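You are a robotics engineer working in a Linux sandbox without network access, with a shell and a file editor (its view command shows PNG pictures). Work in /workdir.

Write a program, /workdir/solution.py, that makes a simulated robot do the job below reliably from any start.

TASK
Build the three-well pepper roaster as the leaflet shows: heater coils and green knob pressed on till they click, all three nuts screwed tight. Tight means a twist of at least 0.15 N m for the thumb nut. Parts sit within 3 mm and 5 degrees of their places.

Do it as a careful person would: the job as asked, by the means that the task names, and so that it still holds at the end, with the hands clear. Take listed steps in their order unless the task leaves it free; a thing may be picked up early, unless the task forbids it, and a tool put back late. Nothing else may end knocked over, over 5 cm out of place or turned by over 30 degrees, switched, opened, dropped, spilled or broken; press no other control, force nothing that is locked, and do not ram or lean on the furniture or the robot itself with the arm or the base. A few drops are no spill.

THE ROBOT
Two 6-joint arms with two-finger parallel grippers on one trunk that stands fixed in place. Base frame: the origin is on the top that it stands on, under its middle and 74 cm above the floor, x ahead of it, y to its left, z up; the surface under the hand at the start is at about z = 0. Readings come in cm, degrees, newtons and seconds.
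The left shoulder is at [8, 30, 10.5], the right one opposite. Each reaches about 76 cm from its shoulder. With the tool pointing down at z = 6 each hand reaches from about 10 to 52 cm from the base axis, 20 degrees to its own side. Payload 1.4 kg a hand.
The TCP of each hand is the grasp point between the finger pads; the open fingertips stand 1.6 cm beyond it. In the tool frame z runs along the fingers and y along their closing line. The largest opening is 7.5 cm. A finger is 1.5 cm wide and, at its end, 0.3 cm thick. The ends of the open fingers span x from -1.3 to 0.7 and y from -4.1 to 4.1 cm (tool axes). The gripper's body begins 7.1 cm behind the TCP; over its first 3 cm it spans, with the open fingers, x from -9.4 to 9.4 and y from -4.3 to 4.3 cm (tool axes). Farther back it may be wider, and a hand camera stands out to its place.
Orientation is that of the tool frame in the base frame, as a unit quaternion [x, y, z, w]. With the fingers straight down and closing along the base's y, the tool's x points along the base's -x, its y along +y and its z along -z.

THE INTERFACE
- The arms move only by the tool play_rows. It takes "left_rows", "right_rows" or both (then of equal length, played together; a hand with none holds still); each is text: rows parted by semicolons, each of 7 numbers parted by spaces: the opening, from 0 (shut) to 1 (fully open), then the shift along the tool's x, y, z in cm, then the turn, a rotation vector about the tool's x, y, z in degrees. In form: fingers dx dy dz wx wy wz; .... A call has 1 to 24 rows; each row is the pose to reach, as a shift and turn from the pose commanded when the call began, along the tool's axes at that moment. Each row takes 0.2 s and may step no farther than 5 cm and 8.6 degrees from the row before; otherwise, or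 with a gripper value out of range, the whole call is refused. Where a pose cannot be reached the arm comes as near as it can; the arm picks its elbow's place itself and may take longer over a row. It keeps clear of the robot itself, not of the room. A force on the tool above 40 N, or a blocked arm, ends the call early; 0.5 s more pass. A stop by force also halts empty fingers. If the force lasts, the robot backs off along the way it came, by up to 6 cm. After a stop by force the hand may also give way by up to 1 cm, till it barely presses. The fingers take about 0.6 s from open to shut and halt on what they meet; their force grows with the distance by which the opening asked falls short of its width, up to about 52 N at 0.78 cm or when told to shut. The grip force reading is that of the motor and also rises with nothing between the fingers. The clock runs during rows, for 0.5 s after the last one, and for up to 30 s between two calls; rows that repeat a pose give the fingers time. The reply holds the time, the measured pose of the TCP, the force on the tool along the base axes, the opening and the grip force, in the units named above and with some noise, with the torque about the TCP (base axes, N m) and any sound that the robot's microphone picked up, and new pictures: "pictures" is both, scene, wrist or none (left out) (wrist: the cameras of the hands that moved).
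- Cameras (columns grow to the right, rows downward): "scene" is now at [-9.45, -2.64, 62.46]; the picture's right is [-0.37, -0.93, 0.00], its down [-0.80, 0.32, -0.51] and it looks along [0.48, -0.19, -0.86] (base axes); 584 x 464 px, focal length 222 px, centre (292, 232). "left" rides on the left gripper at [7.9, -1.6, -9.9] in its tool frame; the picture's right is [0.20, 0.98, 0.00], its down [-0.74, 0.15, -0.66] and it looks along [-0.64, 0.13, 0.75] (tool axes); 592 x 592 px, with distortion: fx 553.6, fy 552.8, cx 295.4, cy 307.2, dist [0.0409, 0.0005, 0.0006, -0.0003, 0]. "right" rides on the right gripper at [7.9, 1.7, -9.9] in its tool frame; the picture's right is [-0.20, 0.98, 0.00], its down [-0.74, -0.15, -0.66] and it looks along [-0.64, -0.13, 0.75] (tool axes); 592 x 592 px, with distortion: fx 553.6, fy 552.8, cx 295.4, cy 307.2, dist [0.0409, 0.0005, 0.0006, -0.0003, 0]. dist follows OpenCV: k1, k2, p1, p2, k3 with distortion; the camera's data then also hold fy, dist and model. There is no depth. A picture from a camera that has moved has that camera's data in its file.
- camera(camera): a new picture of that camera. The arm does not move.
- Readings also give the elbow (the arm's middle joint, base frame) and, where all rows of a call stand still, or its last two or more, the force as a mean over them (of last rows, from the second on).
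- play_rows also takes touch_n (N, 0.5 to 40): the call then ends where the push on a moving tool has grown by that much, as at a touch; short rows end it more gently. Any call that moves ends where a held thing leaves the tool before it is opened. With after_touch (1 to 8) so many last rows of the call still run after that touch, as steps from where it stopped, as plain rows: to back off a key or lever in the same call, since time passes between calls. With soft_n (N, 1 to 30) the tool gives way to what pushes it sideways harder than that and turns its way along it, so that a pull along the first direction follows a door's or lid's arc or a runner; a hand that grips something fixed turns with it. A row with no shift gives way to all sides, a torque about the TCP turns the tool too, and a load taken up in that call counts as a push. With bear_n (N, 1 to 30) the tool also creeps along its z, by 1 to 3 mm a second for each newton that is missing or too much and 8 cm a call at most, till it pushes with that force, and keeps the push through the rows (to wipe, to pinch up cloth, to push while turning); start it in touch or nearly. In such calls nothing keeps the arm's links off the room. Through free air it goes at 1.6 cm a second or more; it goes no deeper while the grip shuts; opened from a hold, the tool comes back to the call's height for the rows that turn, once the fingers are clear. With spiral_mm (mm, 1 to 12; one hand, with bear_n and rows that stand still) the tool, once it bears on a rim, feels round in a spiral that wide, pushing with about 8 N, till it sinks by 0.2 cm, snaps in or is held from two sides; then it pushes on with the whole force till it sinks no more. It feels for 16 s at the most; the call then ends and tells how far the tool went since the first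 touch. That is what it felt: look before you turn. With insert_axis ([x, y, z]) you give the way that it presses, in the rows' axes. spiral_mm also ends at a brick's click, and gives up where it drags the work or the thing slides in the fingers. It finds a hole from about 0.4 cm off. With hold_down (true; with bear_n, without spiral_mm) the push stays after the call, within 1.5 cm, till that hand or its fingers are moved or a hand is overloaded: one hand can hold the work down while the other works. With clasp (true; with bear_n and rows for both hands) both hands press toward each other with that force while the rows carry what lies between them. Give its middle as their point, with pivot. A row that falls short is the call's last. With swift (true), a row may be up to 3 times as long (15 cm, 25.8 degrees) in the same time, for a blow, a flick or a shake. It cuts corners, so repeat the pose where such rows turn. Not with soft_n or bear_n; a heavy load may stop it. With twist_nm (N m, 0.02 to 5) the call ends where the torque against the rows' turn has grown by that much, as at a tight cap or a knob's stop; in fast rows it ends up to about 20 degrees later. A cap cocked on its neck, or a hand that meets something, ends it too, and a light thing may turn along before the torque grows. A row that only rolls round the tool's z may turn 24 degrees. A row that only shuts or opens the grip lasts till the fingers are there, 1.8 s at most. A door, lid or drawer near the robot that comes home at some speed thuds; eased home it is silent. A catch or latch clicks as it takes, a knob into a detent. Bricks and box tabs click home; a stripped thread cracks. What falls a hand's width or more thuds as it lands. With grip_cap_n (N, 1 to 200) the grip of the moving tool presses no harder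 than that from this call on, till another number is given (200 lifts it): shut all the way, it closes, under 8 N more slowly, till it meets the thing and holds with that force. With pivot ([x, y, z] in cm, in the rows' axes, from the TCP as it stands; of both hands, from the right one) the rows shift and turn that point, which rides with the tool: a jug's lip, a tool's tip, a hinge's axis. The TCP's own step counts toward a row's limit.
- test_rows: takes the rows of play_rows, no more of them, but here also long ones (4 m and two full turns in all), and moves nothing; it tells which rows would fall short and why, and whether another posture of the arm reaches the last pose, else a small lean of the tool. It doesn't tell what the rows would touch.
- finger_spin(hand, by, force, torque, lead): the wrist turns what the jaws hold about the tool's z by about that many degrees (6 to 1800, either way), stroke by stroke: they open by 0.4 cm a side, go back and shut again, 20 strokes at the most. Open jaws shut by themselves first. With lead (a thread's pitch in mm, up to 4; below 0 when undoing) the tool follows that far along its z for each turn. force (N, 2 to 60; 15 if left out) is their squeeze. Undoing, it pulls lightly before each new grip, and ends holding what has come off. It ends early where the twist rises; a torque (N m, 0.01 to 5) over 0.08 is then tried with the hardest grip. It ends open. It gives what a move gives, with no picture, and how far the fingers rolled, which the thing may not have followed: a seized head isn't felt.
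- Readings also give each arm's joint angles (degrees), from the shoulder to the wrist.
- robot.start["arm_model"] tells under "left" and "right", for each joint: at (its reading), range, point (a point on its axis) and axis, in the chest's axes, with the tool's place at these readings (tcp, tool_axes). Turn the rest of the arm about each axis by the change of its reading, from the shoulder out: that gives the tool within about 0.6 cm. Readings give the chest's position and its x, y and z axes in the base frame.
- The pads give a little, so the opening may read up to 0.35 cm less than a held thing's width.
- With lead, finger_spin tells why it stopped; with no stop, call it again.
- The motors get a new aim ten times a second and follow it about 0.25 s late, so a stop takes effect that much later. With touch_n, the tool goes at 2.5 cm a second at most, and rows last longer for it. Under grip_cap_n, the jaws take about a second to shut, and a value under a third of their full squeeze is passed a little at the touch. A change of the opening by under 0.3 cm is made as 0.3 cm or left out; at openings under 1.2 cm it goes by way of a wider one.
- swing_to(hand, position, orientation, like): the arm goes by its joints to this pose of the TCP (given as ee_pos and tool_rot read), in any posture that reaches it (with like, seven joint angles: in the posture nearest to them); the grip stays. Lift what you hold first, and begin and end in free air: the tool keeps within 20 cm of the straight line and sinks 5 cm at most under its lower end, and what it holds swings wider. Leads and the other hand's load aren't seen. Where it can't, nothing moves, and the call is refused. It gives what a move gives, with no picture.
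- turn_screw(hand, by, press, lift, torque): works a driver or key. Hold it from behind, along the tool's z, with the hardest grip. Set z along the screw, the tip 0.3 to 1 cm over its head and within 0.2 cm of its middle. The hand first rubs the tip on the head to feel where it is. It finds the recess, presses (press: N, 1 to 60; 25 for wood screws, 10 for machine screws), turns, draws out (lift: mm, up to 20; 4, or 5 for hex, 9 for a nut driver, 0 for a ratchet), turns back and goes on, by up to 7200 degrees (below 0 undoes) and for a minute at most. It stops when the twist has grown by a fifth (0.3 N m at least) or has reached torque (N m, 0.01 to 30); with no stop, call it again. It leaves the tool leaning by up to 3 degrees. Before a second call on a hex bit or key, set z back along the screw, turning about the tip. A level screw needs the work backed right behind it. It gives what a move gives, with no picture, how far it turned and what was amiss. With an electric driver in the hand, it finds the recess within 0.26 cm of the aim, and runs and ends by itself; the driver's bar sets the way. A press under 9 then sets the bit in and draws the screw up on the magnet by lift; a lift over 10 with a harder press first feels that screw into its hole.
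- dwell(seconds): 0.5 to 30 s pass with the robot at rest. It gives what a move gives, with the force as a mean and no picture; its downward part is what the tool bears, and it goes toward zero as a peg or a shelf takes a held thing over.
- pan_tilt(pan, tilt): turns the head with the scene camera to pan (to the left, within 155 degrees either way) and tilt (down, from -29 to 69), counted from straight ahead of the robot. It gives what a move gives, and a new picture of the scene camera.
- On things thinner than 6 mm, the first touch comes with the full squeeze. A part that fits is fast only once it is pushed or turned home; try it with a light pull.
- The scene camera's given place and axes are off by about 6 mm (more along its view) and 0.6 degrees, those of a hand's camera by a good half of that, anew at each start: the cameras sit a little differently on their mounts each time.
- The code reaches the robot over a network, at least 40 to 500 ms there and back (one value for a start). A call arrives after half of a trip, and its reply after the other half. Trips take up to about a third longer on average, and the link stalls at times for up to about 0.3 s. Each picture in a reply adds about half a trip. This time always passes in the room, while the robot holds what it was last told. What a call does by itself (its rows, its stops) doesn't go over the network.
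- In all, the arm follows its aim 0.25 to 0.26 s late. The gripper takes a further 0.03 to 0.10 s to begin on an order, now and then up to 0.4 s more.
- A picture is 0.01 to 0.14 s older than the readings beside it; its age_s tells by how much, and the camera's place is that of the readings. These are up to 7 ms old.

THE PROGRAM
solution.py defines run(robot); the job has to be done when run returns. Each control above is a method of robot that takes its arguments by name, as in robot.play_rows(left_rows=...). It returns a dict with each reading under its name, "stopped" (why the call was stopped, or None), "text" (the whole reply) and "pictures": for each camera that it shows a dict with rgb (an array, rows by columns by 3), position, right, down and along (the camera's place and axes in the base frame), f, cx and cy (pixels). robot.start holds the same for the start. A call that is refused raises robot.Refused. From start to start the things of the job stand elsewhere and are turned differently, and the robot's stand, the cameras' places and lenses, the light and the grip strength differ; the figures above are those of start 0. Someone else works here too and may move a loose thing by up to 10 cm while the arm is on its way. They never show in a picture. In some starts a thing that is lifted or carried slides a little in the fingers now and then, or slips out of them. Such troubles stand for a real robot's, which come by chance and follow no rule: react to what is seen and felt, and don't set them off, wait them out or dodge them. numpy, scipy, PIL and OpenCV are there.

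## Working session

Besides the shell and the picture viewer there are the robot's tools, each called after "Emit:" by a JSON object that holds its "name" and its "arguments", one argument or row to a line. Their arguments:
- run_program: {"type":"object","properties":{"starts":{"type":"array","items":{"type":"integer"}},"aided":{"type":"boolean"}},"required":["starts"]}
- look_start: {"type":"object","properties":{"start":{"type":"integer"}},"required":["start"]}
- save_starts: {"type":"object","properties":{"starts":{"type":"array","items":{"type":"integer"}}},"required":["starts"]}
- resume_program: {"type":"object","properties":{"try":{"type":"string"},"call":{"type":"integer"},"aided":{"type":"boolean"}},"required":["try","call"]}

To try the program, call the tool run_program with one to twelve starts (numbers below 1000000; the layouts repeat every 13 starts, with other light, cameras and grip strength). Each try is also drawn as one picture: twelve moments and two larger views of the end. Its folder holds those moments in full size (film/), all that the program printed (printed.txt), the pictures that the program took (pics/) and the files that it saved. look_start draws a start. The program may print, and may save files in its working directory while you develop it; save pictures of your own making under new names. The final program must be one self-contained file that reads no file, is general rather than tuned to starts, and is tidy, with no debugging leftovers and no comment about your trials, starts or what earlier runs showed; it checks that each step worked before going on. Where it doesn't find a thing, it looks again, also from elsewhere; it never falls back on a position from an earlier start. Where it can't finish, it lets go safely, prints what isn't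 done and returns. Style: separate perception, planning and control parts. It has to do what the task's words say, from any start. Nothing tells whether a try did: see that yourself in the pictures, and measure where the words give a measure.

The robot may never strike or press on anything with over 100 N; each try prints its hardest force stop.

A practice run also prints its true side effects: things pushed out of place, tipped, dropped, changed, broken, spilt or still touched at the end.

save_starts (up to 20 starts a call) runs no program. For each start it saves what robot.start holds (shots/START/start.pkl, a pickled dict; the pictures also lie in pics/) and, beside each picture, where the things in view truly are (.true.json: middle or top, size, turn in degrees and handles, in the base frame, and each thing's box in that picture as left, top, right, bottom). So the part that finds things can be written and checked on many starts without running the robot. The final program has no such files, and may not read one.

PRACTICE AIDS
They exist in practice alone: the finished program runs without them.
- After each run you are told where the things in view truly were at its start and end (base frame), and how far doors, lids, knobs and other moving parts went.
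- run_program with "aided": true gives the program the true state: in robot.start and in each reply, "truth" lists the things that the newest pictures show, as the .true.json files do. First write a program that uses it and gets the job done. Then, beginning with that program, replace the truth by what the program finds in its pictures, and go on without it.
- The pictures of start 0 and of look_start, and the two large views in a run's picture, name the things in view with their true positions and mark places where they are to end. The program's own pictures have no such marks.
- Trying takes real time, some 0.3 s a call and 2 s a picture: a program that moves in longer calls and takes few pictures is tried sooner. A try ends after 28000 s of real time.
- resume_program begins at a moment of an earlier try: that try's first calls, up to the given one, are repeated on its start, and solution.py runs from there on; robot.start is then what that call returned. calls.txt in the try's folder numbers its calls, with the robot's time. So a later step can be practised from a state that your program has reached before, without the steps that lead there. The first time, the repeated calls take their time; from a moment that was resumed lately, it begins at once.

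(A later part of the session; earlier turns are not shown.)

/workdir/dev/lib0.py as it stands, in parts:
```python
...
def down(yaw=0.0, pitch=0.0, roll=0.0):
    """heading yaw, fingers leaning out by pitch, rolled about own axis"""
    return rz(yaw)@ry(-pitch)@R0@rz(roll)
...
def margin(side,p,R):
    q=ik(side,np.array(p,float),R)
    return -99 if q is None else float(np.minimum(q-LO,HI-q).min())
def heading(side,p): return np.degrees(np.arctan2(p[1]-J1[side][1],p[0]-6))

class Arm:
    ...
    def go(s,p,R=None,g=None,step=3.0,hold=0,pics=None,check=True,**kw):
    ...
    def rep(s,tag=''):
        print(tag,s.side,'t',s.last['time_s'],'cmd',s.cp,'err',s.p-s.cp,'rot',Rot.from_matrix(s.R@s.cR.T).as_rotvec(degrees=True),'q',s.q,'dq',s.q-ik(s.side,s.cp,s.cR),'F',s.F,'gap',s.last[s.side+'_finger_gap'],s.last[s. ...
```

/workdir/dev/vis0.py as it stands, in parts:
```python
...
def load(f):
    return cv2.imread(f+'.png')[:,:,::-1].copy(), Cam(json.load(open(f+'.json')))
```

View /tmp/m1.png

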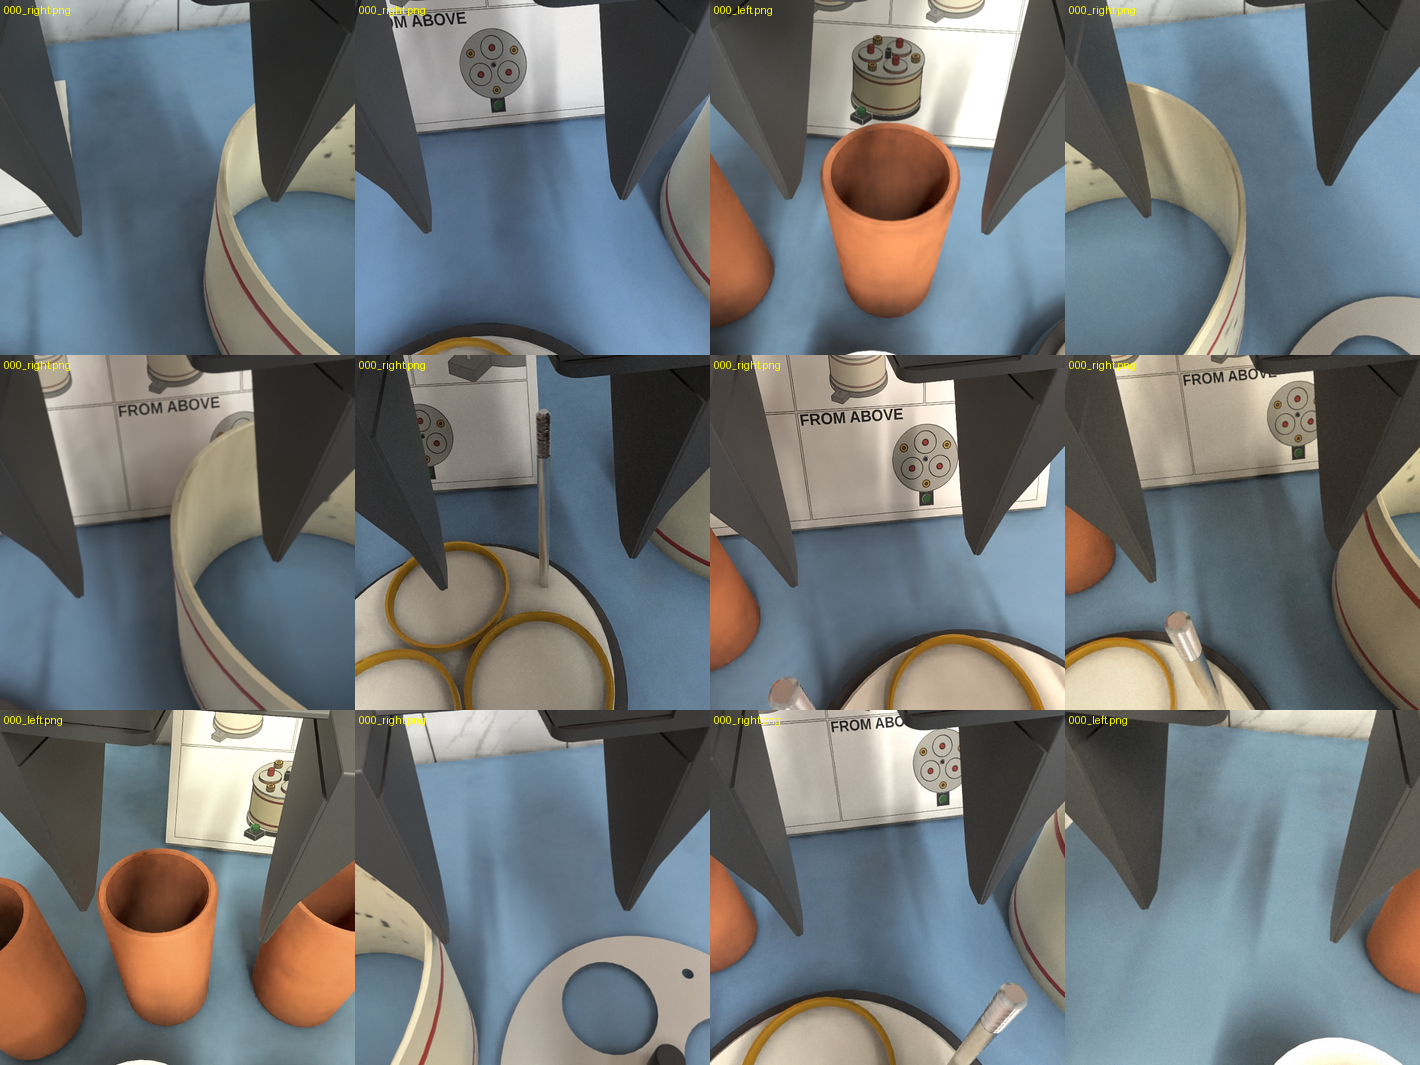

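```bash
cd /workdir/dev; cat > p0_head.py <<'EOF'
"""Assembles the three-well pepper roaster with two arms.

Layout: geometry helpers, the parts' shapes, perception, planning, control, the job.
Lengths are in cm, angles in degrees, poses are 4 x 4 matrices in the robot's base frame.
"""
import cv2
import numpy as np
from scipy import ndimage
from scipy.spatial.transform import Rotation

# ======================================================================================
# Geometry helpers
# ======================================================================================
UP = np.array([0.0, 0.0, 1.0])


def turn(vector):
    """Rotation matrix of a rotation vector in degrees."""
    return cv2.Rodrigues(np.radians(np.asarray(vector, float)))[0]


def turn_vector(matrix):
    return Rotation.from_matrix(matrix).as_rotvec(degrees=True)


def about_x(angle):
    c, s = np.cos(np.radians(angle)), np.sin(np.radians(angle))
    return np.array([[1, 0, 0], [0, c, -s], [0, s, c]])


def about_y(angle):
    c, s = np.cos(np.radians(angle)), np.sin(np.radians(angle))
    return np.array([[c, 0, s], [0, 1, 0], [-s, 0, c]])


def about_z(angle):
    c, s = np.cos(np.radians(angle)), np.sin(np.radians(angle))
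    return np.array([[c, -s, 0], [s, c, 0], [0, 0, 1]])


def pose(position=(0, 0, 0), rotation=None):
    result = np.eye(4)
    result[:3, 3] = position
    if rotation is not None:
        result[:3, :3] = rotation
    return result


def inverse(frame):
    return pose(-frame[:3, :3].T @ frame[:3, 3], frame[:3, :3].T)


def carry(frame, points):
    return np.asarray(points, float) @ frame[:3, :3].T + frame[:3, 3]


def shifted(frame, shift):
    return pose(frame[:3, 3] + shift, frame[:3, :3])


def twist_motion(twist, pivot):
    """Rigid motion of a twist (shift, rotation vector) taken about a pivot."""
    rotation = turn(twist[3:])
    return pose(pivot + twist[:3] - rotation @ pivot, rotation)


def motion_twist(motion, pivot):
    return np.r_[carry(motion, pivot) - pivot, turn_vector(motion[:3, :3])]


def unit(vector):
    vector = np.asarray(vector, float)
    return vector / np.maximum(np.linalg.norm(vector, axis=-1, keepdims=True), 1e-9)


def direction(angle):
    return np.array([np.cos(np.radians(angle)), np.sin(np.radians(angle)), 0.0])


def bearing(vector):
    return float(np.degrees(np.arctan2(vector[1], vector[0])))


def wrapped(angle, period=360.0):
    return (angle + period / 2) % period - period / 2


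def lean(frame):
    """Angle between a frame's z axis and the vertical."""
    return float(np.degrees(np.arccos(np.clip(frame[2, 2], -1, 1))))


def aligning(source, target):
    """Smallest rotation that takes one direction into another."""
    axis = np.cross(source, target)
    return turn(unit(axis) * np.degrees(np.arctan2(np.linalg.norm(axis), np.dot(source, target))))


def flat_distance(a, b):
    return float(np.hypot(a[0] - b[0], a[1] - b[1]))


EOF
cat > p2_vision.py <<'EOF'
# ======================================================================================
# Perception: cameras, and fitting the parts' outlines to the pictures
# ======================================================================================
OPPONENT = np.array([[0.25, 0.35, 0.15], [1.0, -1.0, 0.0], [0.5, 0.5, -1.0]])


class View:
    """One picture with its camera. `frame` has the picture's right, down and along as axes."""

    def __init__(self, picture):
        axes = np.array([picture["right"], picture["down"], picture["along"]], float).T
        left, _, right = np.linalg.svd(axes)
        self.frame = pose(picture["position"], left @ right)
        self.focal = np.array([picture["f"], picture.get("fy", picture["f"])], float)
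        self.centre = np.array([picture["cx"], picture["cy"]], float)
        self.bend = np.array(picture.get("dist", np.zeros(5)), float)
        self.rgb = np.asarray(picture["rgb"], np.float32)
        self.hidden = np.zeros(self.rgb.shape[:2], bool)
        self.colour = cv2.GaussianBlur(self.rgb, (0, 0), 0.7) @ OPPONENT.T.astype(np.float32)

    @property
    def eye(self):
        return self.frame[:3, 3]

    def depth(self, points):
        return (np.asarray(points, float) - self.eye) @ self.frame[:3, 2]

    def project(self, points):
        local = (np.asarray(points, float) - self.eye) @ self.frame[:3, :3]
        flat = local[..., :2] / np.maximum(local[..., 2:], 0.5)
        square = np.minimum((flat ** 2).sum(-1, keepdims=True), 2.0)
        return flat * (1 + self.bend[0] * square + self.bend[1] * square ** 2) * self.focal + self.centre

    def rays(self, pixels):
        bent = (np.asarray(pixels, float) - self.centre) / self.focal
        flat = bent
        for _ in range(3):
            square = (flat ** 2).sum(-1, keepdims=True)
            flat = bent / (1 + self.bend[0] * square + self.bend[1] * square ** 2)
        return unit(np.concatenate([flat, np.ones_like(flat[..., :1])], -1)) @ self.frame[:3, :3].T

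    def on_level(self, pixels, height):
        rays = self.rays(pixels)
        return self.eye + rays * (height - self.eye[2]) / np.minimum(rays[..., 2:], -1e-3)

    def shows(self, pixels, border=4):
        """Which of these pixels lie in the picture and are not covered by the robot."""
        rows, columns = self.hidden.shape
        inside = ((pixels > border) & (pixels < np.array([columns, rows]) - 1 - border)).all(-1)
        index = np.where(inside[..., None], np.round(pixels), 0).astype(int)
        return inside & ~self.hidden[index[..., 1], index[..., 0]]

    def sample(self, image, pixels):
        pixels = pixels.astype(np.float32)
        return cv2.remap(image, pixels[..., 0], pixels[..., 1], cv2.INTER_LINEAR, borderMode=cv2.BORDER_REPLICATE)


def _inside_cylinder(origin, rays, x, y, radius):
    """Where rays enter and leave an endless upright cylinder."""
    ox, oy = origin[0] - x, origin[1] - y
    a = rays[:, 0] ** 2 + rays[:, 1] ** 2 + 1e-12
    b = ox * rays[:, 0] + oy * rays[:, 1]
    square = b * b - a * (ox * ox + oy * oy - radius * radius)
    root = np.sqrt(np.maximum(square, 0))
    return np.where(square > 0, (-b - root) / a, np.inf), np.where(square > 0, (-b + root) / a, -np.inf)


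def cast(eye, rays, bodies):
    """Distance and material of what each ray meets first."""
    distance = np.where(rays[:, 2] < -1e-3, -eye[2] / np.minimum(rays[:, 2], -1e-3), 1e3)
    ground = eye + rays * distance[:, None]
    material = np.where((rays[:, 2] < -1e-3) & (ground[:, 0] < MAT_REACH), MAT, UNKNOWN)
    distance = distance + 3.0
    for body in bodies:
        origin = carry(inverse(body.frame), eye)
        local = rays @ body.frame[:3, :3]
        slope = np.where(np.abs(local[:, 2]) < 1e-9, 1e-9, local[:, 2])
        for solid in body.solids:
            enter, leave = _inside_cylinder(origin, local, solid.x, solid.y, solid.radius)
            low, high = (solid.foot - origin[2]) / slope, (solid.top - origin[2]) / slope
            face = np.minimum(low, high)
            hit, last = np.maximum(enter, face), np.minimum(leave, np.maximum(low, high))
            look = np.where(enter > face, solid.looks[1], solid.looks[0])
            for x, y, radius in solid.holes:
                enter, leave = _inside_cylinder(origin, local, x, y, radius)
                through = (enter < hit) & (hit < leave)
                hit, look = np.where(through, leave, hit), np.where(through, solid.looks[2], look)
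            nearer = (hit < last) & (hit > 0) & (hit < distance)
            distance, material = np.where(nearer, hit, distance), np.where(nearer, look, material)
    return distance, material


def _outline_points(view, body, spacing):
    """Points and tangents along a body's rims and silhouettes, about `spacing` pixels apart."""
    origin = carry(inverse(body.frame), view.eye)
    points, tangents, owners = [], [], []
    for number, solid in enumerate(body.solids):
        if not solid.outlined:
            continue
        offset = origin - [solid.x, solid.y, (solid.foot + solid.top) / 2]
        step = spacing * max(np.linalg.norm(offset) - solid.radius / 2, 4.0) / view.focal[0]
        circles = [(solid.x, solid.y, solid.radius + 0.002)] + [(x, y, r - 0.002) for x, y, r in solid.holes]
        for x, y, radius in circles:
            angles = np.linspace(0, 2 * np.pi, max(10, int(2 * np.pi * radius / step)), endpoint=False)
            for height in (solid.foot + 0.002, solid.top + 0.002):
                points.append(np.c_[x + radius * np.cos(angles), y + radius * np.sin(angles), 0 * angles + height])
                tangents.append(np.c_[-np.sin(angles), np.cos(angles), 0 * angles])
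                owners.append(np.full(len(angles), number))
        away = np.hypot(offset[0], offset[1])
        if away > solid.radius * 1.05:
            count = max(1, int((solid.top - solid.foot) / step))
            heights = solid.foot + (np.arange(count) + 0.5) / count * (solid.top - solid.foot)
            for side in (-1, 1):
                angle = np.arctan2(offset[1], offset[0]) + side * np.arccos(solid.radius / away)
                foot = np.array([solid.x, solid.y]) + (solid.radius + 0.002) * np.array([np.cos(angle), np.sin(angle)])
                points.append(np.c_[np.tile(foot, (count, 1)), heights])
                tangents.append(np.tile(UP, (count, 1)))
                owners.append(np.full(count, number))
    return (carry(body.frame, np.vstack(points)), np.vstack(tangents) @ body.frame[:3, :3].T,
            np.concatenate(owners))


class Outline:
    """The edges that some bodies should show in a view, with the change of colour across each."""

    def __init__(self, view, bodies, others=(), spacing=5.0, border=4):
        self.view = view
        found = [_outline_points(view, body, spacing) for body in bodies]
        points, tangents = np.vstack([f[0] for f in found]), np.vstack([f[1] for f in found])
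        owners = np.concatenate([f[2] + 100 * number for number, f in enumerate(found)])
        pixels = view.project(points)
        keep = (view.depth(points) > 2) & (view.shows(pixels, border) if border >= 0 else
                                           (np.abs(pixels - view.centre) < view.centre - border).all(-1))
        points, tangents, pixels, owners = points[keep], tangents[keep], pixels[keep], owners[keep]
        along = unit(view.project(points + 0.01 * tangents) - pixels)
        normals = np.c_[-along[:, 1], along[:, 0]]
        rays = np.vstack([unit(points - view.eye), view.rays(pixels - 1.2 * normals), view.rays(pixels + 1.2 * normals)])
        distance, material = (a.reshape(3, -1) for a in cast(view.eye, rays, list(bodies) + list(others)))
        length = np.linalg.norm(points - view.eye, axis=1)
        contrast = (LOOKS[material[2]] - LOOKS[material[1]]) @ OPPONENT.T
        unsure = SHINY[material[1]] | SHINY[material[2]]
        keep = ((distance[0] > length - 0.06) & (material[1] != material[2])
                & (unsure | (np.linalg.norm(contrast, axis=1) > 14))
                & (material[1] != ROBOT) & (material[2] != ROBOT))
        self.points, self.pixels, self.normals = points[keep], pixels[keep], normals[keep]
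        self.contrast, self.unsure, self.owners = unit(contrast[keep]), unsure[keep], owners[keep]
        self.materials = material[1:, keep]
        self.expected = np.where(self.unsure, 30.0, np.linalg.norm(contrast[keep], axis=1))

    def __len__(self):
        return len(self.points)

    def strength(self, change):
        """How well changes of colour (edge, position, channel) agree with the expected ones."""
        along = (change * self.contrast[:, None]).sum(-1)
        size = np.linalg.norm(change, axis=-1)
        agreeing = np.maximum(along, 0) ** 3 / (size ** 2 + 1e-6)
        return np.where(self.unsure[:, None], 0.6 * size, agreeing)

    def search(self, reach):
        """Offset along each normal to the best edge in the picture, and a weight for it."""
        steps = np.arange(-reach - 1.5, reach + 1.6, 0.5)
        spots = self.pixels[:, None] + steps[None, :, None] * self.normals[:, None]
        along = np.c_[self.normals[:, 1], -self.normals[:, 0]][:, None]
        colours = sum(self.view.sample(self.view.colour, spots + k * along) for k in (-1.5, 0, 1.5)) / 3
        strength = self.strength(colours[:, 4:] - colours[:, :-4]) * self.view.shows(spots[:, 2:-2], 1)
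        steps = steps[2:-2]
        peak = (strength[:, 1:-1] >= strength[:, :-2]) & (strength[:, 1:-1] > strength[:, 2:])
        merit = np.tanh(strength[:, 1:-1] / (0.25 * self.expected[:, None] + 5))
        best = np.argmax(peak * merit * np.exp(-0.5 * (steps[1:-1] / (0.8 * reach)) ** 2), axis=1)
        index = np.arange(len(best))
        before, at, after = (strength[index, best + k] for k in range(3))
        offset = steps[best + 1] + 0.25 * (before - after) / np.minimum(before - 2 * at + after, -1e-6)
        weight = peak[index, best] * np.clip((at - 3.0) / (0.12 * self.expected + 4), 0, 1)
        return np.where(weight > 0, offset, 0.0), weight * np.where(self.unsure, 0.5, 1.0)

    def slopes(self, pivot):
        """Pixels that each edge moves along its normal for each component of a twist about the pivot."""
        pull = np.stack([((self.view.project(self.points + 0.01 * axis) - self.pixels) * self.normals).sum(1)
                         for axis in np.eye(3)], 1) / 0.01
        return np.c_[pull, np.radians(np.cross(self.points - pivot, pull))]


EOF
cat > p1_shapes.py <<'EOF'
# ======================================================================================
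# The parts: each is a stack of upright cylinders with holes, its origin under its middle
# ======================================================================================
(UNKNOWN, ROBOT, MAT, BLACK, PLINTH, BRASS, STEEL, CLAY, CLAY_INSIDE, COIL_RIM, COIL_SIDE, COIL_INSIDE,
 ENAMEL, ENAMEL_RIM, PLATE_FACE, RED, GREEN, BRASS_SIDE, SHADE, LID_FACE) = range(20)
LOOKS = np.array([(0, 0, 0), (0, 0, 0), (88, 112, 134), (42, 42, 44), (180, 172, 160), (140, 102, 30), (130, 130, 130),
                  (180, 100, 62), (100, 55, 36), (200, 196, 188), (140, 138, 132), (135, 131, 124),
                  (150, 144, 120), (200, 194, 165), (160, 154, 148), (150, 40, 38), (35, 95, 50), (85, 72, 28),
                  (50, 48, 46), (170, 166, 162)], float)
SHINY = np.isin(np.arange(len(LOOKS)), (UNKNOWN, STEEL))
MAT_REACH = 56.0


class Solid:
    """An upright cylinder. `looks` are the materials of its faces, its side and its holes' walls."""

    def __init__(self, radius, foot, top, looks, at=(0.0, 0.0), bore=None, holes=(), outlined=True):
        self.x, self.y = at[0], at[1]
        self.radius, self.foot, self.top, self.outlined = radius, foot, top, outlined
        self.looks = (looks,) * 3 if np.isscalar(looks) else looks
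        self.holes = list(holes) + ([(self.x, self.y, bore)] if bore else [])


class Body:
    def __init__(self, kind, frame, solids=None):
        self.kind, self.frame = kind, frame
        self.solids = SHAPES[kind] if solids is None else solids

    @property
    def place(self):
        return self.frame[:3, 3]

EOF
cat > geo.py <<'EOF'
import sys,json,copy
exec(open('/workdir/dev/p0_head.py').read()); exec(open('/workdir/dev/p1_shapes.py').read()); exec(open('/workdir/dev/p2_vision.py').read())
np.set_printoptions(precision=2,suppress=True,linewidth=200)
def loadv(f):
    d=json.load(open(f+'.json')); d['rgb']=cv2.imread(f+'.png')[:,:,::-1]; v=View(d); v.name=f.split('/')[-1]; v.read=v.frame.copy(); return v
def draw(v,outs,sc=1,res=True,rot=True):
    im=cv2.resize(v.rgb.astype(np.uint8),None,fx=sc,fy=sc,interpolation=cv2.INTER_CUBIC).copy()
    h=cv2.resize(v.hidden.astype(np.uint8),None,fx=sc,fy=sc,interpolation=cv2.INTER_NEAREST)
    im[(h>0)&(cv2.erode(h,np.ones((3,3)))==0)]=(255,0,255)
    for o in outs:
        if not len(o): continue
        off,w=o.search(3)
        for p,a,b in zip(o.pixels,off,w):
            c=(0,255,0) if b>0.2 and abs(a)<1 else (255,255,0) if b>0.2 else (255,0,0)
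            q=((p+0.5)*sc-0.5).round().astype(int); cv2.rectangle(im,tuple(q),tuple(q+(1 if sc>1 else 0)),c,-1)
    return im[::-1,::-1] if rot and im.shape[0]==im.shape[1] else im
def sheet(ims,cols,out='/tmp/m1.png'):
    h=max(i.shape[0] for i in ims); w=max(i.shape[1] for i in ims)
    W=np.zeros((h*((len(ims)+cols-1)//cols),w*min(cols,len(ims)),3),np.uint8)
    for k,i in enumerate(ims): W[k//cols*h:k//cols*h+i.shape[0],k%cols*w:k%cols*w+i.shape[1]]=i
    cv2.imwrite(out,W[:,:,::-1])
EOF
cat > e3.py <<'EOF'
def run(robot):
    import json
    L=Arm(robot,'left'); R=Arm(robot,'right')
    log=[]
    def rec(A,tag):
        A.rep(tag); r=A.last
        log.append(dict(tag=tag,side=A.side,cp=A.cp,cR=A.cR,r={k:v for k,v in r.items() if k!='pictures'},pics={k:{a:(b.astype(np.uint8) if a=='rgb' else b) for a,b in v.items()} for k,v in r['pictures'].items()}))
    for A in (L,R):
        A.go(A.cp+[0,0,2]); A.go([38,A.cp[1],19],down(0,15)); A.go([36,A.cp[1],26],down(0,30))
    rng=np.random.default_rng(1)
    C=np.array([*robot.start['truth'][0]['centre'][:2],0])+[2.1,0,5]
    cam={'left':(np.array([7.9,-1.6,-9.9]),np.array([-.64,.13,.75])),'right':(np.array([7.9,1.7,-9.9]),np.array([-.64,-.13,.75]))}
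    for A in (L,R):
        n=0; tries=0
        while n<22 and tries<200000:
            tries+=1
            p=C+[rng.uniform(-22,12),rng.uniform(-22,22),rng.uniform(14.5,23)]
            Rr=down(heading(A.side,p)+rng.uniform(-40,40),rng.uniform(5,35),rng.uniform(-80,80))
            if margin(A.side,p,Rr)<3: continue
            e=p+Rr@cam[A.side][0]; a=Rr@cam[A.side][1]; d=(C-e)/np.linalg.norm(C-e)
            ax=Rr@np.array([.74,0,.66])
            if d@a<np.cos(np.radians(20)) or d@ax<0.0 or e[2]<24: continue
            if (p[1]<-12 if A.side=='left' else p[1]>12): continue
            ok=True
            w=Rot.from_matrix(A.cR.T@Rr).as_rotvec()
            for f in np.linspace(0,1,12):
                if margin(A.side,A.cp+(p-A.cp)*f,A.cR@Rot.from_rotvec(w*f).as_matrix())<1: ok=False
            if not ok: continue
            A.go(p,Rr,hold=2,pics='wrist'); rec(A,'base'); n+=1
        A.go([34,30 if A is L else -30,24],down(0,32))
    pickle.dump(log,open('log.pkl','wb'))
EOF
cat lib0.py e3.py > ../solution.py
```

```text
(no output)
```

Emit:
{"name": "run_program", "arguments": {
  "starts": [8,1],
  "aided": true
}}

```text
start 8: the program ran to its end; ended at 152 s after 52 calls; force stops 0; side effects: none; picture: runs/005_start8/film.png
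truly, at the start (base frame, cm): roaster base middle [32.6, 5.5, 7.8], turned -91.0 degrees; clay well middle [41.4, 21.9, 5.6], turned -86.0 degrees; clay well middle [37.9, 29.9, 5.6], turned -96.0 degrees; clay well middle [47.8, 34.8, 5.6], turned -101.0 degrees; roaster shell middle [34.1, -16.4, 5.6], turned -87.0 degrees; roaster top plate middle [22.1, -31.3, 1.4], turned -86.0 degrees; well lid middle [18.2, 23.4, 1.6], turned -72.0 degrees; well lid middle [16.4, 32.8, 1.6], turned -78.0 degrees; well lid middle [14.8, 42.6, 1.6], turned -76.0 degrees; heater coil middle [29.4, 20.6, 3.7], turned -92.0 degrees; heater coil middle [28.7, 30.7, 3.7], turned -105.0 degrees; heater coil middle [32.5, 43.6, 3.7], turned -60.0 degrees; thumb nut middle [17.6, -7.1, 0.7], turned -77.0 degrees; thumb nut middle [12.7, -8.1, 0.7], turned -80.0 degrees; thumb nut middle [7.5, -10.5, 0.7], turned -73.0 degrees; green knob middle [15.4, 3.6, 0.9], turned -110.0 degrees
truly, at the end (base frame, cm): roaster base middle [32.6, 5.5, 7.8], turned -91.0 degrees; clay well middle [41.4, 21.9, 5.6], turned -86.0 degrees; clay well middle [37.9, 29.9, 5.6], turned -96.0 degrees; clay well middle [47.8, 34.8, 5.6], turned -101.0 degrees; roaster shell middle [34.1, -16.4, 5.6], turned -87.0 degrees; roaster top plate middle [22.1, -31.3, 1.4], turned -86.0 degrees; well lid middle [18.2, 23.4, 1.6], turned -72.0 degrees; well lid middle [16.4, 32.8, 1.6], turned -78.0 degrees; well lid middle [14.8, 42.6, 1.6], turned -76.0 degrees; heater coil middle [29.4, 20.6, 3.7], turned -92.0 degrees; heater coil middle [28.7, 30.7, 3.7], turned -105.0 degrees; heater coil middle [32.5, 43.6, 3.7], turned -60.0 degrees; thumb nut middle [17.6, -7.1, 0.7], turned -77.0 degrees; thumb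 nut middle [12.7, -8.1, 0.7], turned -80.0 degrees; thumb nut middle [7.5, -10.5, 0.7], turned -73.0 degrees; green knob middle [15.4, 3.6, 0.9], turned -110.0 degrees
.4  77.9  91.1 -71.1] dq [ 0.32  0.84 -0.53  0.61  0.73  0.72] F [1.5 4.3 3.5] gap 7.5 0.0
base right t 113.0 cmd [ 31.01 -11.68  23.94] err [ 0.17  0.31 -0.85] rot [-0.27  1.21  1.01] q [ 47.1   5.6  75.8  82.4 102.  -32.4] dq [-0.21  0.71  1.09 -1.01 -0.93 -0.91] F [ 0.7 -0.1 -2.1] gap 7.5 0.1
base right t 115.4 cmd [ 21.7  -15.6   22.73] err [ 0.1  -0.27  0.17] rot [-1.02 -0.47  0.64] q [ 38.7 -17.8  95.2  81.3  84.1  -7.5] dq [ 0.03  0.32 -0.71  0.75  0.75 -1.05] F [0.6 2.  2.4] gap 7.5 0.1
base right t 117.7 cmd [ 24.98 -13.21  25.51] err [-0.07  0.02 -0.14] rot [ 0.86  0.3  -0.69] q [ 44.5 -11.5  85.4  82.4  84.6 -40.5] dq [-0.33 -0.54  0.81 -0.76 -0.51  0.7 ] F [-1.5 -1.6 -3.3] gap 7.5 0.1
base right t 122.0 cmd [21.41  2.47 22.15] err [-0.02 -0.09  0.08] rot [ 0.61 -0.18  0.32] q [59.4 11.  70.6 83.6 93.6 78. ] dq [-0.16 -0.81  0.98 -0.87 -0.33 -0.52] F [-1.5 -4.6 -4.1] gap 7.5 0.1
base right t 126.3 cmd [29.01 -9.22 22.35] err [-0.16  0.2  -0.16] rot [-0.47  0.9  -0.32] q [ 51.8   0.7  83.2  76.4  98.2 -36.3] dq [ 0.34  1.01 -0.83  0.9  -0.2   0.73] F [1.5 3.3 3.8] gap 7.5 0.1
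base right t 128.0 cmd [24.09 -8.89 19.88] err [ 0.19 -0.25  0.04] rot [-1.02  0.07 -0.92] q [ 54.8  -7.3  94.9  74.3  88.7 -48.6] dq [-0.24  0.78 -0.81  0.96  0.76  0.52] F [2.7 2.4 2.5] gap 7.5 0.1
base right t 130.3 cmd [16.63 -8.42 22.55] err [ 0.27 -0.08 -0.65] rot [-0.8  -0.03  0.39] q [ 62.8 -12.   93.4  78.2  88.3  -5. ] dq [-0.46  0.2   1.42 -0.85  0.13 -0.93] F [ 0.8 -1.2 -3.6] gap 7.5 0.1
base right t 133.4 cmd [23.89 -6.43 21.85] err [-0.32 -0.46 -0.09] rot [-0.96 -0.48  0.77] q [40.1 -5.1 91.  74.4 77.8 41.5] dq [ 0.29 -0.69  0.56  0.58  0.89 -0.87] F [-2.4 -1.2 -1.4] gap 7.5 0.0
base right t 135.9 cmd [21.19 -5.84 22.34] err [-0.05  0.02 -0.21] rot [ 0.97  0.46 -0.67] q [57.   0.2 81.5 81.3 93.2 18.7] dq [-0.42 -0.72  1.34 -1.11 -0.82  0.47] F [-0.9 -2.2 -2.4] gap 7.5 0.1
base right t 139.4 cmd [31.7  -6.71 22.64] err [-0.16 -0.24  0.39] rot [ 0.05 -0.65 -0.71] q [ 45.4   1.4  80.9  75.5  82.4 -75.6] dq [ 0.23 -0.82  0.06  0.11  0.76  0.76] F [-1.5  0.5  2.1] gap 7.5 0.0
base right t 143.9 cmd [29.21  4.82 20.11] err [ 0.14 -0.12 -0.82] rot [-1.64  0.26  0.57] q [45.1 19.5 71.1 66.3 71.9 41.4] dq [ 0.05  1.15 -0.35  0.65  0.75 -0.86] F [5.3 5.6 3. ] gap 7.5 0.1
base right t 148.2 cmd [ 29.76 -10.9   22.67] err [-0.07 -0.04 -0.08] rot [-0.2   1.02 -0.38] q [ 47.3  -2.7  85.7  77.   93.2 -54.1] dq [-0.29  0.65 -0.67  0.92 -0.56  0.35] F [3.3 1.8 4.1] gap 7.5 0.0

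start 1: the program crashed; ended at 0 s after 0 calls; force stops 0; side effects: none; picture: runs/005_start1/film.png
truly, at the start (base frame, cm): roaster base middle [28.4, -15.0, 7.8], turned -90.0 degrees; clay well middle [42.5, 1.4, 5.6], turned -103.0 degrees; clay well middle [43.6, 11.3, 5.6], turned -101.0 degrees; clay well middle [38.6, 20.8, 5.6], turned -77.0 degrees; roaster shell middle [38.5, -40.3, 5.6], turned -109.0 degrees; roaster top plate middle [18.6, -54.0, 1.4], turned -68.0 degrees; well lid middle [14.7, 1.0, 1.6], turned -125.0 degrees; well lid middle [19.0, 11.0, 1.6], turned -99.0 degrees; well lid middle [10.8, 11.4, 1.6], turned -91.0 degrees; heater coil middle [28.4, 2.2, 3.7], turned -82.0 degrees; heater coil middle [31.4, 12.1, 3.7], turned -91.0 degrees; heater coil middle [29.2, 23.5, 3.7], turned -90.0 degrees; thumb nut middle [12.8, -16.1, 0.7], turned -78.0 degrees; thumb nut middle [13.9, -28.8, 0.7], turned -118.0 degrees; thumb nut middle [22.3, -33.5, 0.7], turned -109.0 degrees; green knob middle [13.5, -8.2, 0.9], turned -83.0 degrees
truly, at the end (base frame, cm): roaster base middle [28.4, -15.0, 7.8], turned -90.0 degrees; clay well middle [42.5, 1.4, 5.6], turned -103.0 degrees; clay well middle [43.6, 11.3, 5.6], turned -101.0 degrees; clay well middle [38.6, 20.8, 5.6], turned -77.0 degrees; roaster shell middle [38.5, -40.3, 5.6], turned -109.0 degrees; roaster top plate middle [18.6, -54.0, 1.4], turned -68.0 degrees; well lid middle [14.7, 1.0, 1.6], turned -125.0 degrees; well lid middle [19.0, 11.0, 1.6], turned -99.0 degrees; well lid middle [10.8, 11.4, 1.6], turned -91.0 degrees; heater coil middle [28.4, 2.2, 3.7], turned -82.0 degrees; heater coil middle [31.4, 12.1, 3.7], turned -91.0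 degrees; heater coil middle [29.2, 23.5, 3.7], turned -90.0 degrees; thumb nut middle [12.8, -16.1, 0.7], turned -78.0 degrees; thumb nut middle [13.9, -28.8, 0.7], turned -118.0 degrees; thumb nut middle [22.3, -33.5, 0.7], turned -109.0 degrees; green knob middle [13.5, -8.2, 0.9], turned -83.0 degrees
Traceback (most recent call last):
  File "solution.py", line 83, in run
    A.go(A.cp+[0,0,2]); A.go([38,A.cp[1],19],down(0,15)); A.go([36,A.cp[1],26],down(0,30))
    ~~~~^^^^^^^^^^^^^^
  File "solution.py", line 62, in go
    if mg<0: raise RuntimeError('unreachable %s %s f=%s m=%s'%(s.side,p,f,mg))
             ^^^^^^^^^^^^^^^^^^^^^^^^^^^^^^^^^^^^^^^^^^^^^^^^^^^^^^^^^^^^^^^^^
RuntimeError: unreachable left [39.83 29.44 15.22] f=1.0 m=-0.4144655585134842
```

```bash
ls /workdir/runs
```

```text
002_start1
003_start8
004_start8
005_start1
005_start8
```

```bash
cd /workdir/dev; cat > p3_fit.py <<'EOF'
class Fit:
    """Result of laying outlines on pictures: the motion found, its spread, and the share of edges seen."""

    def __init__(self, motion, pivot, spread, share, count, merit):
        self.motion, self.pivot, self.spread = motion, pivot, spread
        self.share, self.count, self.merit = share, count, merit


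def _moved(bodies, motion):
    return [Body(body.kind, motion @ body.frame, body.solids) for body in bodies]


def _first_guesses(view, bodies, others, pivot, root, count):
    """Slides the outline over the picture, the two ways in which it is least certain, and keeps the best twists."""
    outline = Outline(view, bodies, others, spacing=6.0, border=-40)
    if len(outline) < 8:
        return [np.zeros(6)]
    pick = np.linspace(0, len(outline) - 1, min(len(outline), 260)).astype(int)
    points, pixels = outline.points[pick], outline.pixels[pick]
    flow = np.stack([view.project(carry(twist_motion(0.01 * column, pivot), points)) - pixels for column in root.T], -1) * 100
    _, sizes, ways = np.linalg.svd(flow.reshape(-1, 6) / np.sqrt(len(pick)), full_matrices=False)
    if sizes[0] < 3:
        return [np.zeros(6)]
    axes = [np.linspace(-2.6, 2.6, 2 * min(int(2.6 * size / 3.5), 28) + 1) if size > 2 else np.zeros(1) for size in sizes[:2]]
    grid = np.stack(np.meshgrid(*axes, indexing="ij"), -1)
    draws = grid.reshape(-1, 2) @ ways[:2]
    spots = pixels[:, None] + (flow @ draws.T).transpose(0, 2, 1)
    soft = cv2.GaussianBlur(view.colour, (0, 0), 1.6)
    step = 2.8 * outline.normals[pick][:, None]
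    change = view.sample(soft, spots + step) - view.sample(soft, spots - step)
    outline.contrast, outline.unsure = outline.contrast[pick], outline.unsure[pick]
    merit = np.tanh(outline.strength(change) / (0.4 * outline.expected[pick, None] + 6)) - 0.15
    merit = (merit * view.shows(spots) * np.where(outline.unsure, 0.4, 1.0)[:, None]).sum(0).reshape(grid.shape[:2])
    merit = ndimage.gaussian_filter(merit, 0.6) * np.exp(-0.03 * (grid ** 2).sum(-1))
    peaks = np.flatnonzero(merit == ndimage.maximum_filter(merit, 3))
    peaks = peaks[np.argsort(-merit.ravel()[peaks])][:count]
    return [root @ draws[k] for k in peaks if merit.ravel()[k] >= 0.6 * merit.max()] or [np.zeros(6)]


def _refine(views, bodies, others, pivot, root, twist, reaches):
    """Gauss-Newton steps that draw the outlines onto the pictures' edges, against the prior."""
    prior = np.linalg.inv(root @ root.T)
    for reach in reaches:
        moved = _moved(bodies, twist_motion(twist, pivot))
        outlines = [Outline(view, moved, others, spacing=5.0 if reach < 4 else 7.0) for view in views]
        outlines = [outline for outline in outlines if len(outline)]
        if not outlines:
            return Fit(twist_motion(twist, pivot), pivot, root @ root.T, 0.0, 0, 0.0)
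        found = [outline.search(reach) for outline in outlines]
        offsets, weights = np.concatenate([f[0] for f in found]), np.concatenate([f[1] for f in found])
        slopes = np.vstack([outline.slopes(pivot + twist[:3]) for outline in outlines])
        step = np.zeros(6)
        for scale in np.geomspace(reach, max(0.3 * reach, 0.8), 5):
            left = offsets - slopes @ step
            trust = weights / (1 + (left / scale) ** 2) ** 2 / (EDGE_NOISE * max(scale, 1.0)) ** 2
            normal = slopes.T @ (trust[:, None] * slopes) + prior
            step = np.linalg.solve(normal, slopes.T @ (trust * offsets) - prior @ twist)
        twist = np.r_[twist[:3] + step[:3], turn_vector(turn(step[3:]) @ turn(twist[3:]))]
    sure = np.concatenate([np.where(outline.unsure, 0.5, 1.0) for outline in outlines])
    seen = weights * np.exp(-0.5 * ((offsets - slopes @ step) / 1.2) ** 2)
    merit = seen.sum() - 0.25 * sure.sum() - 0.5 * twist @ prior @ twist
    return Fit(twist_motion(twist, pivot), pivot, np.linalg.inv(normal), seen.sum() / sure.sum(), seen.sum(), merit)


EDGE_NOISE = 2.0


def spread_of(shift, angle):
    """Square root of a pose's covariance from its standard deviations along and about the base axes."""
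    return np.diag(np.maximum(np.r_[np.broadcast_to(shift, 3), np.broadcast_to(angle, 3)], 1e-3))


def fit_bodies(views, bodies, others, pivot, root, guesses=3):
    """The rigid motion of these bodies that best explains the views. The first view is searched widely."""
    starts = _first_guesses(views[0], bodies, others, pivot, root, guesses) if guesses else [np.zeros(6)]
    fits = [_refine(views, bodies, others, pivot, root, start, (9, 6, 4, 3)) for start in starts]
    best = max(fits, key=lambda fit: fit.merit)
    return _refine(views, bodies, others, pivot, root, motion_twist(best.motion, pivot), (3, 2.5))


EOF
cat > g2.py <<'EOF'
from geo import *
import geo,pickle,time
exec(open('p3_fit.py').read())
log=pickle.load(open('../runs/005_start8/log.pkl','rb'))
G=dict(d=4.4,ro=3.8,ri=3.6,zf=3.5,zr=4.4,rod=6.9,zd=2.2,rp=8.6,zp=3.0,rp2=8.3,zt=15.6,rr=0.3,R=9.4)
def base_solids(G):
    s=[Solid(G['R'],0.3,G['zd'],BLACK),Solid(G['rp'],G['zd'],G['zp'],PLINTH),Solid(G['rp2'],G['zp'],G['zf'],PLINTH)]
    s+=[Solid(G['ro'],G['zf'],G['zr'],BRASS,at=G['d']*direction(a),bore=G['ri']) for a in (0,120,240)]
    s+=[Solid(G['rr'],G['zf'],G['zt'],STEEL,at=G['rod']*direction(a)) for a in (60,180,300)]
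    s+=[Solid(3.0,0,2.0,ROBOT,at=(-11.4,0),outlined=False)]
    return s
def masks(log):
    m={}
    for side in ('left','right'):
        st=np.array([l['pics'][side]['rgb'].mean(2) for l in log if l['side']==side])
        k=np.percentile(st,85,axis=0)<95
        m[side]=cv2.dilate(cv2.morphologyEx(k.astype(np.uint8),cv2.MORPH_OPEN,np.ones((3,3))),np.ones((11,11)))>0
    return m
M=masks(log)
B=pose([34.7,5.46,0],about_z(-1))
def mkviews():
    vs=[]
    for l in log:
        v=View(l['pics'][l['side']]); v.hidden=M[l['side']]; v.read=v.frame.copy(); v.l=l; vs.append(v)
    return vs
if __name__=='__main__':
    ims=[]; out=[]
    for i,v in enumerate(mkviews()):
        t=time.time()
        tcp=np.array(v.l['r'][v.l['side']+'_ee_pos'])
        f=fit_bodies([v],[Body('base',B,base_solids(G))],[],tcp,spread_of(1.0,3.0))
        v.frame=inverse(f.motion)@v.frame
        print(i,v.l['side'],motion_twist(inverse(f.motion),tcp),'%.2f %.0f'%(f.share,f.count),'%.2fs'%(time.time()-t))
        out.append(v.frame)
        if i in (0,1,2,22,23,24): ims.append(draw(v,[Outline(v,[Body('base',B,base_solids(G))])]))
    sheet(ims,3); pickle.dump(out,open('/tmp/frames.pkl','wb'))
EOF
python3 g2.py
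```

```text
0 left [ 0.02 -0.56  0.49 -0.95  0.86  0.87] 0.56 414 0.19s
1 left [-0.44 -0.46  0.23 -1.6  -0.05  0.44] 0.59 421 0.15s
2 left [-0.17 -0.43  0.8  -1.08  0.16  0.71] 0.54 437 0.12s
3 left [-0.12 -0.12  0.7  -1.11  0.63  1.23] 0.54 399 0.13s
4 left [-0.25  0.02  0.39 -0.87  0.44  1.  ] 0.56 433 0.13s
5 left [-0.22 -0.09  0.53 -0.84  0.36  0.85] 0.56 446 0.14s
6 left [ 0.27  0.03  0.36 -0.66  0.65  0.87] 0.54 293 0.12s
7 left [-0.68  0.08  0.36 -1.17  0.55  0.25] 0.57 375 0.13s
8 left [-0.2  -0.61  1.02 -0.74 -0.31  0.05] 0.54 380 0.12s
9 left [ 0.03 -0.22  0.71 -0.8  -0.12  1.3 ] 0.54 420 0.10s
10 left [-0.13 -0.62  0.97 -0.85  0.   -0.09] 0.53 359 0.14s
11 left [ 0.03 -0.33  0.46 -0.92  0.16  0.97] 0.59 459 0.14s
12 left [-0.27  0.06  0.45 -0.96  0.36  0.6 ] 0.56 493 0.15s
13 left [ 0.18 -0.4   0.44 -0.62  0.32  0.74] 0.56 320 0.12s
14 left [-0.24 -0.58  0.77 -1.4   0.13  0.63] 0.56 345 0.15s
15 left [-0.29  0.21  0.34 -1.06  0.51  0.26] 0.59 436 0.14s
16 left [-0.38 -0.63  0.78 -1.39  0.58  0.4 ] 0.66 354 0.13s
17 left [-0.04 -0.62  0.63 -0.9   0.75  1.05] 0.55 388 0.13s
18 left [-0.34 -0.03  0.36 -0.99 -0.07  0.41] 0.54 486 0.16s
19 left [-0.21 -0.69  0.77 -0.91 -0.5   0.46] 0.55 346 0.12s
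20 left [-0.06 -0.48  0.7  -1.    1.16  0.87] 0.56 419 0.15s
21 left [-0.02 -0.72  0.82 -0.53  0.83  1.01] 0.57 374 0.14s
22 right [ 0.17  0.36  0.05 -0.01  1.17  0.25] 0.54 431 0.13s
23 right [ 0.24  0.43  0.19 -0.31  0.79  0.23] 0.59 434 0.15s
24 right [ 0.15  0.41  0.25 -0.08  0.42  0.26] 0.59 406 0.13s
25 right [ 0.27  0.28 -0.09 -0.07  0.58  0.15] 0.61 433 0.13s
26 right [0.09 0.64 0.17 0.34 0.79 0.27] 0.53 365 0.13s
27 right [ 0.42  0.11  0.21 -0.47  1.19  0.19] 0.54 307 0.10s
28 right [ 0.14  0.98  0.07 -0.37  0.78  0.74] 0.60 439 0.14s
29 right [-0.2   0.83  0.07  0.64 -0.14  0.28] 0.52 295 0.12s
30 right [ 0.42  0.24  0.02 -0.02  1.19 -0.15] 0.51 418 0.13s
31 right [-0.13  0.69 -0.05  0.25  0.4   0.7 ] 0.53 466 0.14s
32 right [0.16 0.63 0.12 0.05 0.84 0.42] 0.52 352 0.12s
33 right [ 0.3   0.82  0.36 -0.02  0.39  0.46] 0.55 339 0.12s
34 right [0.11 0.73 0.28 0.39 0.51 0.22] 0.58 380 0.13s
35 right [ 0.42  0.01  0.1   0.02  1.55 -0.01] 0.54 460 0.13s
36 right [-0.    0.62  0.08  0.21  0.82  0.66] 0.54 409 0.14s
37 right [ 0.15  0.48  0.2  -0.    0.63  0.32] 0.52 383 0.13s
38 right [ 0.43  0.65  0.42 -0.33  1.2   0.11] 0.57 388 0.14s
39 right [ 0.15  0.36  0.29 -0.01  0.61  0.26] 0.57 441 0.14s
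40 right [0.28 0.33 0.2  0.15 1.1  0.  ] 0.56 436 0.12s
41 right [-0.11  0.72 -0.1   0.57  0.54  0.57] 0.62 387 0.13s
42 right [ 0.14  0.16 -0.26 -0.1   0.15  0.23] 0.55 435 0.15s
43 right [0.02 0.68 0.14 0.19 0.62 0.37] 0.56 442 0.11s
```

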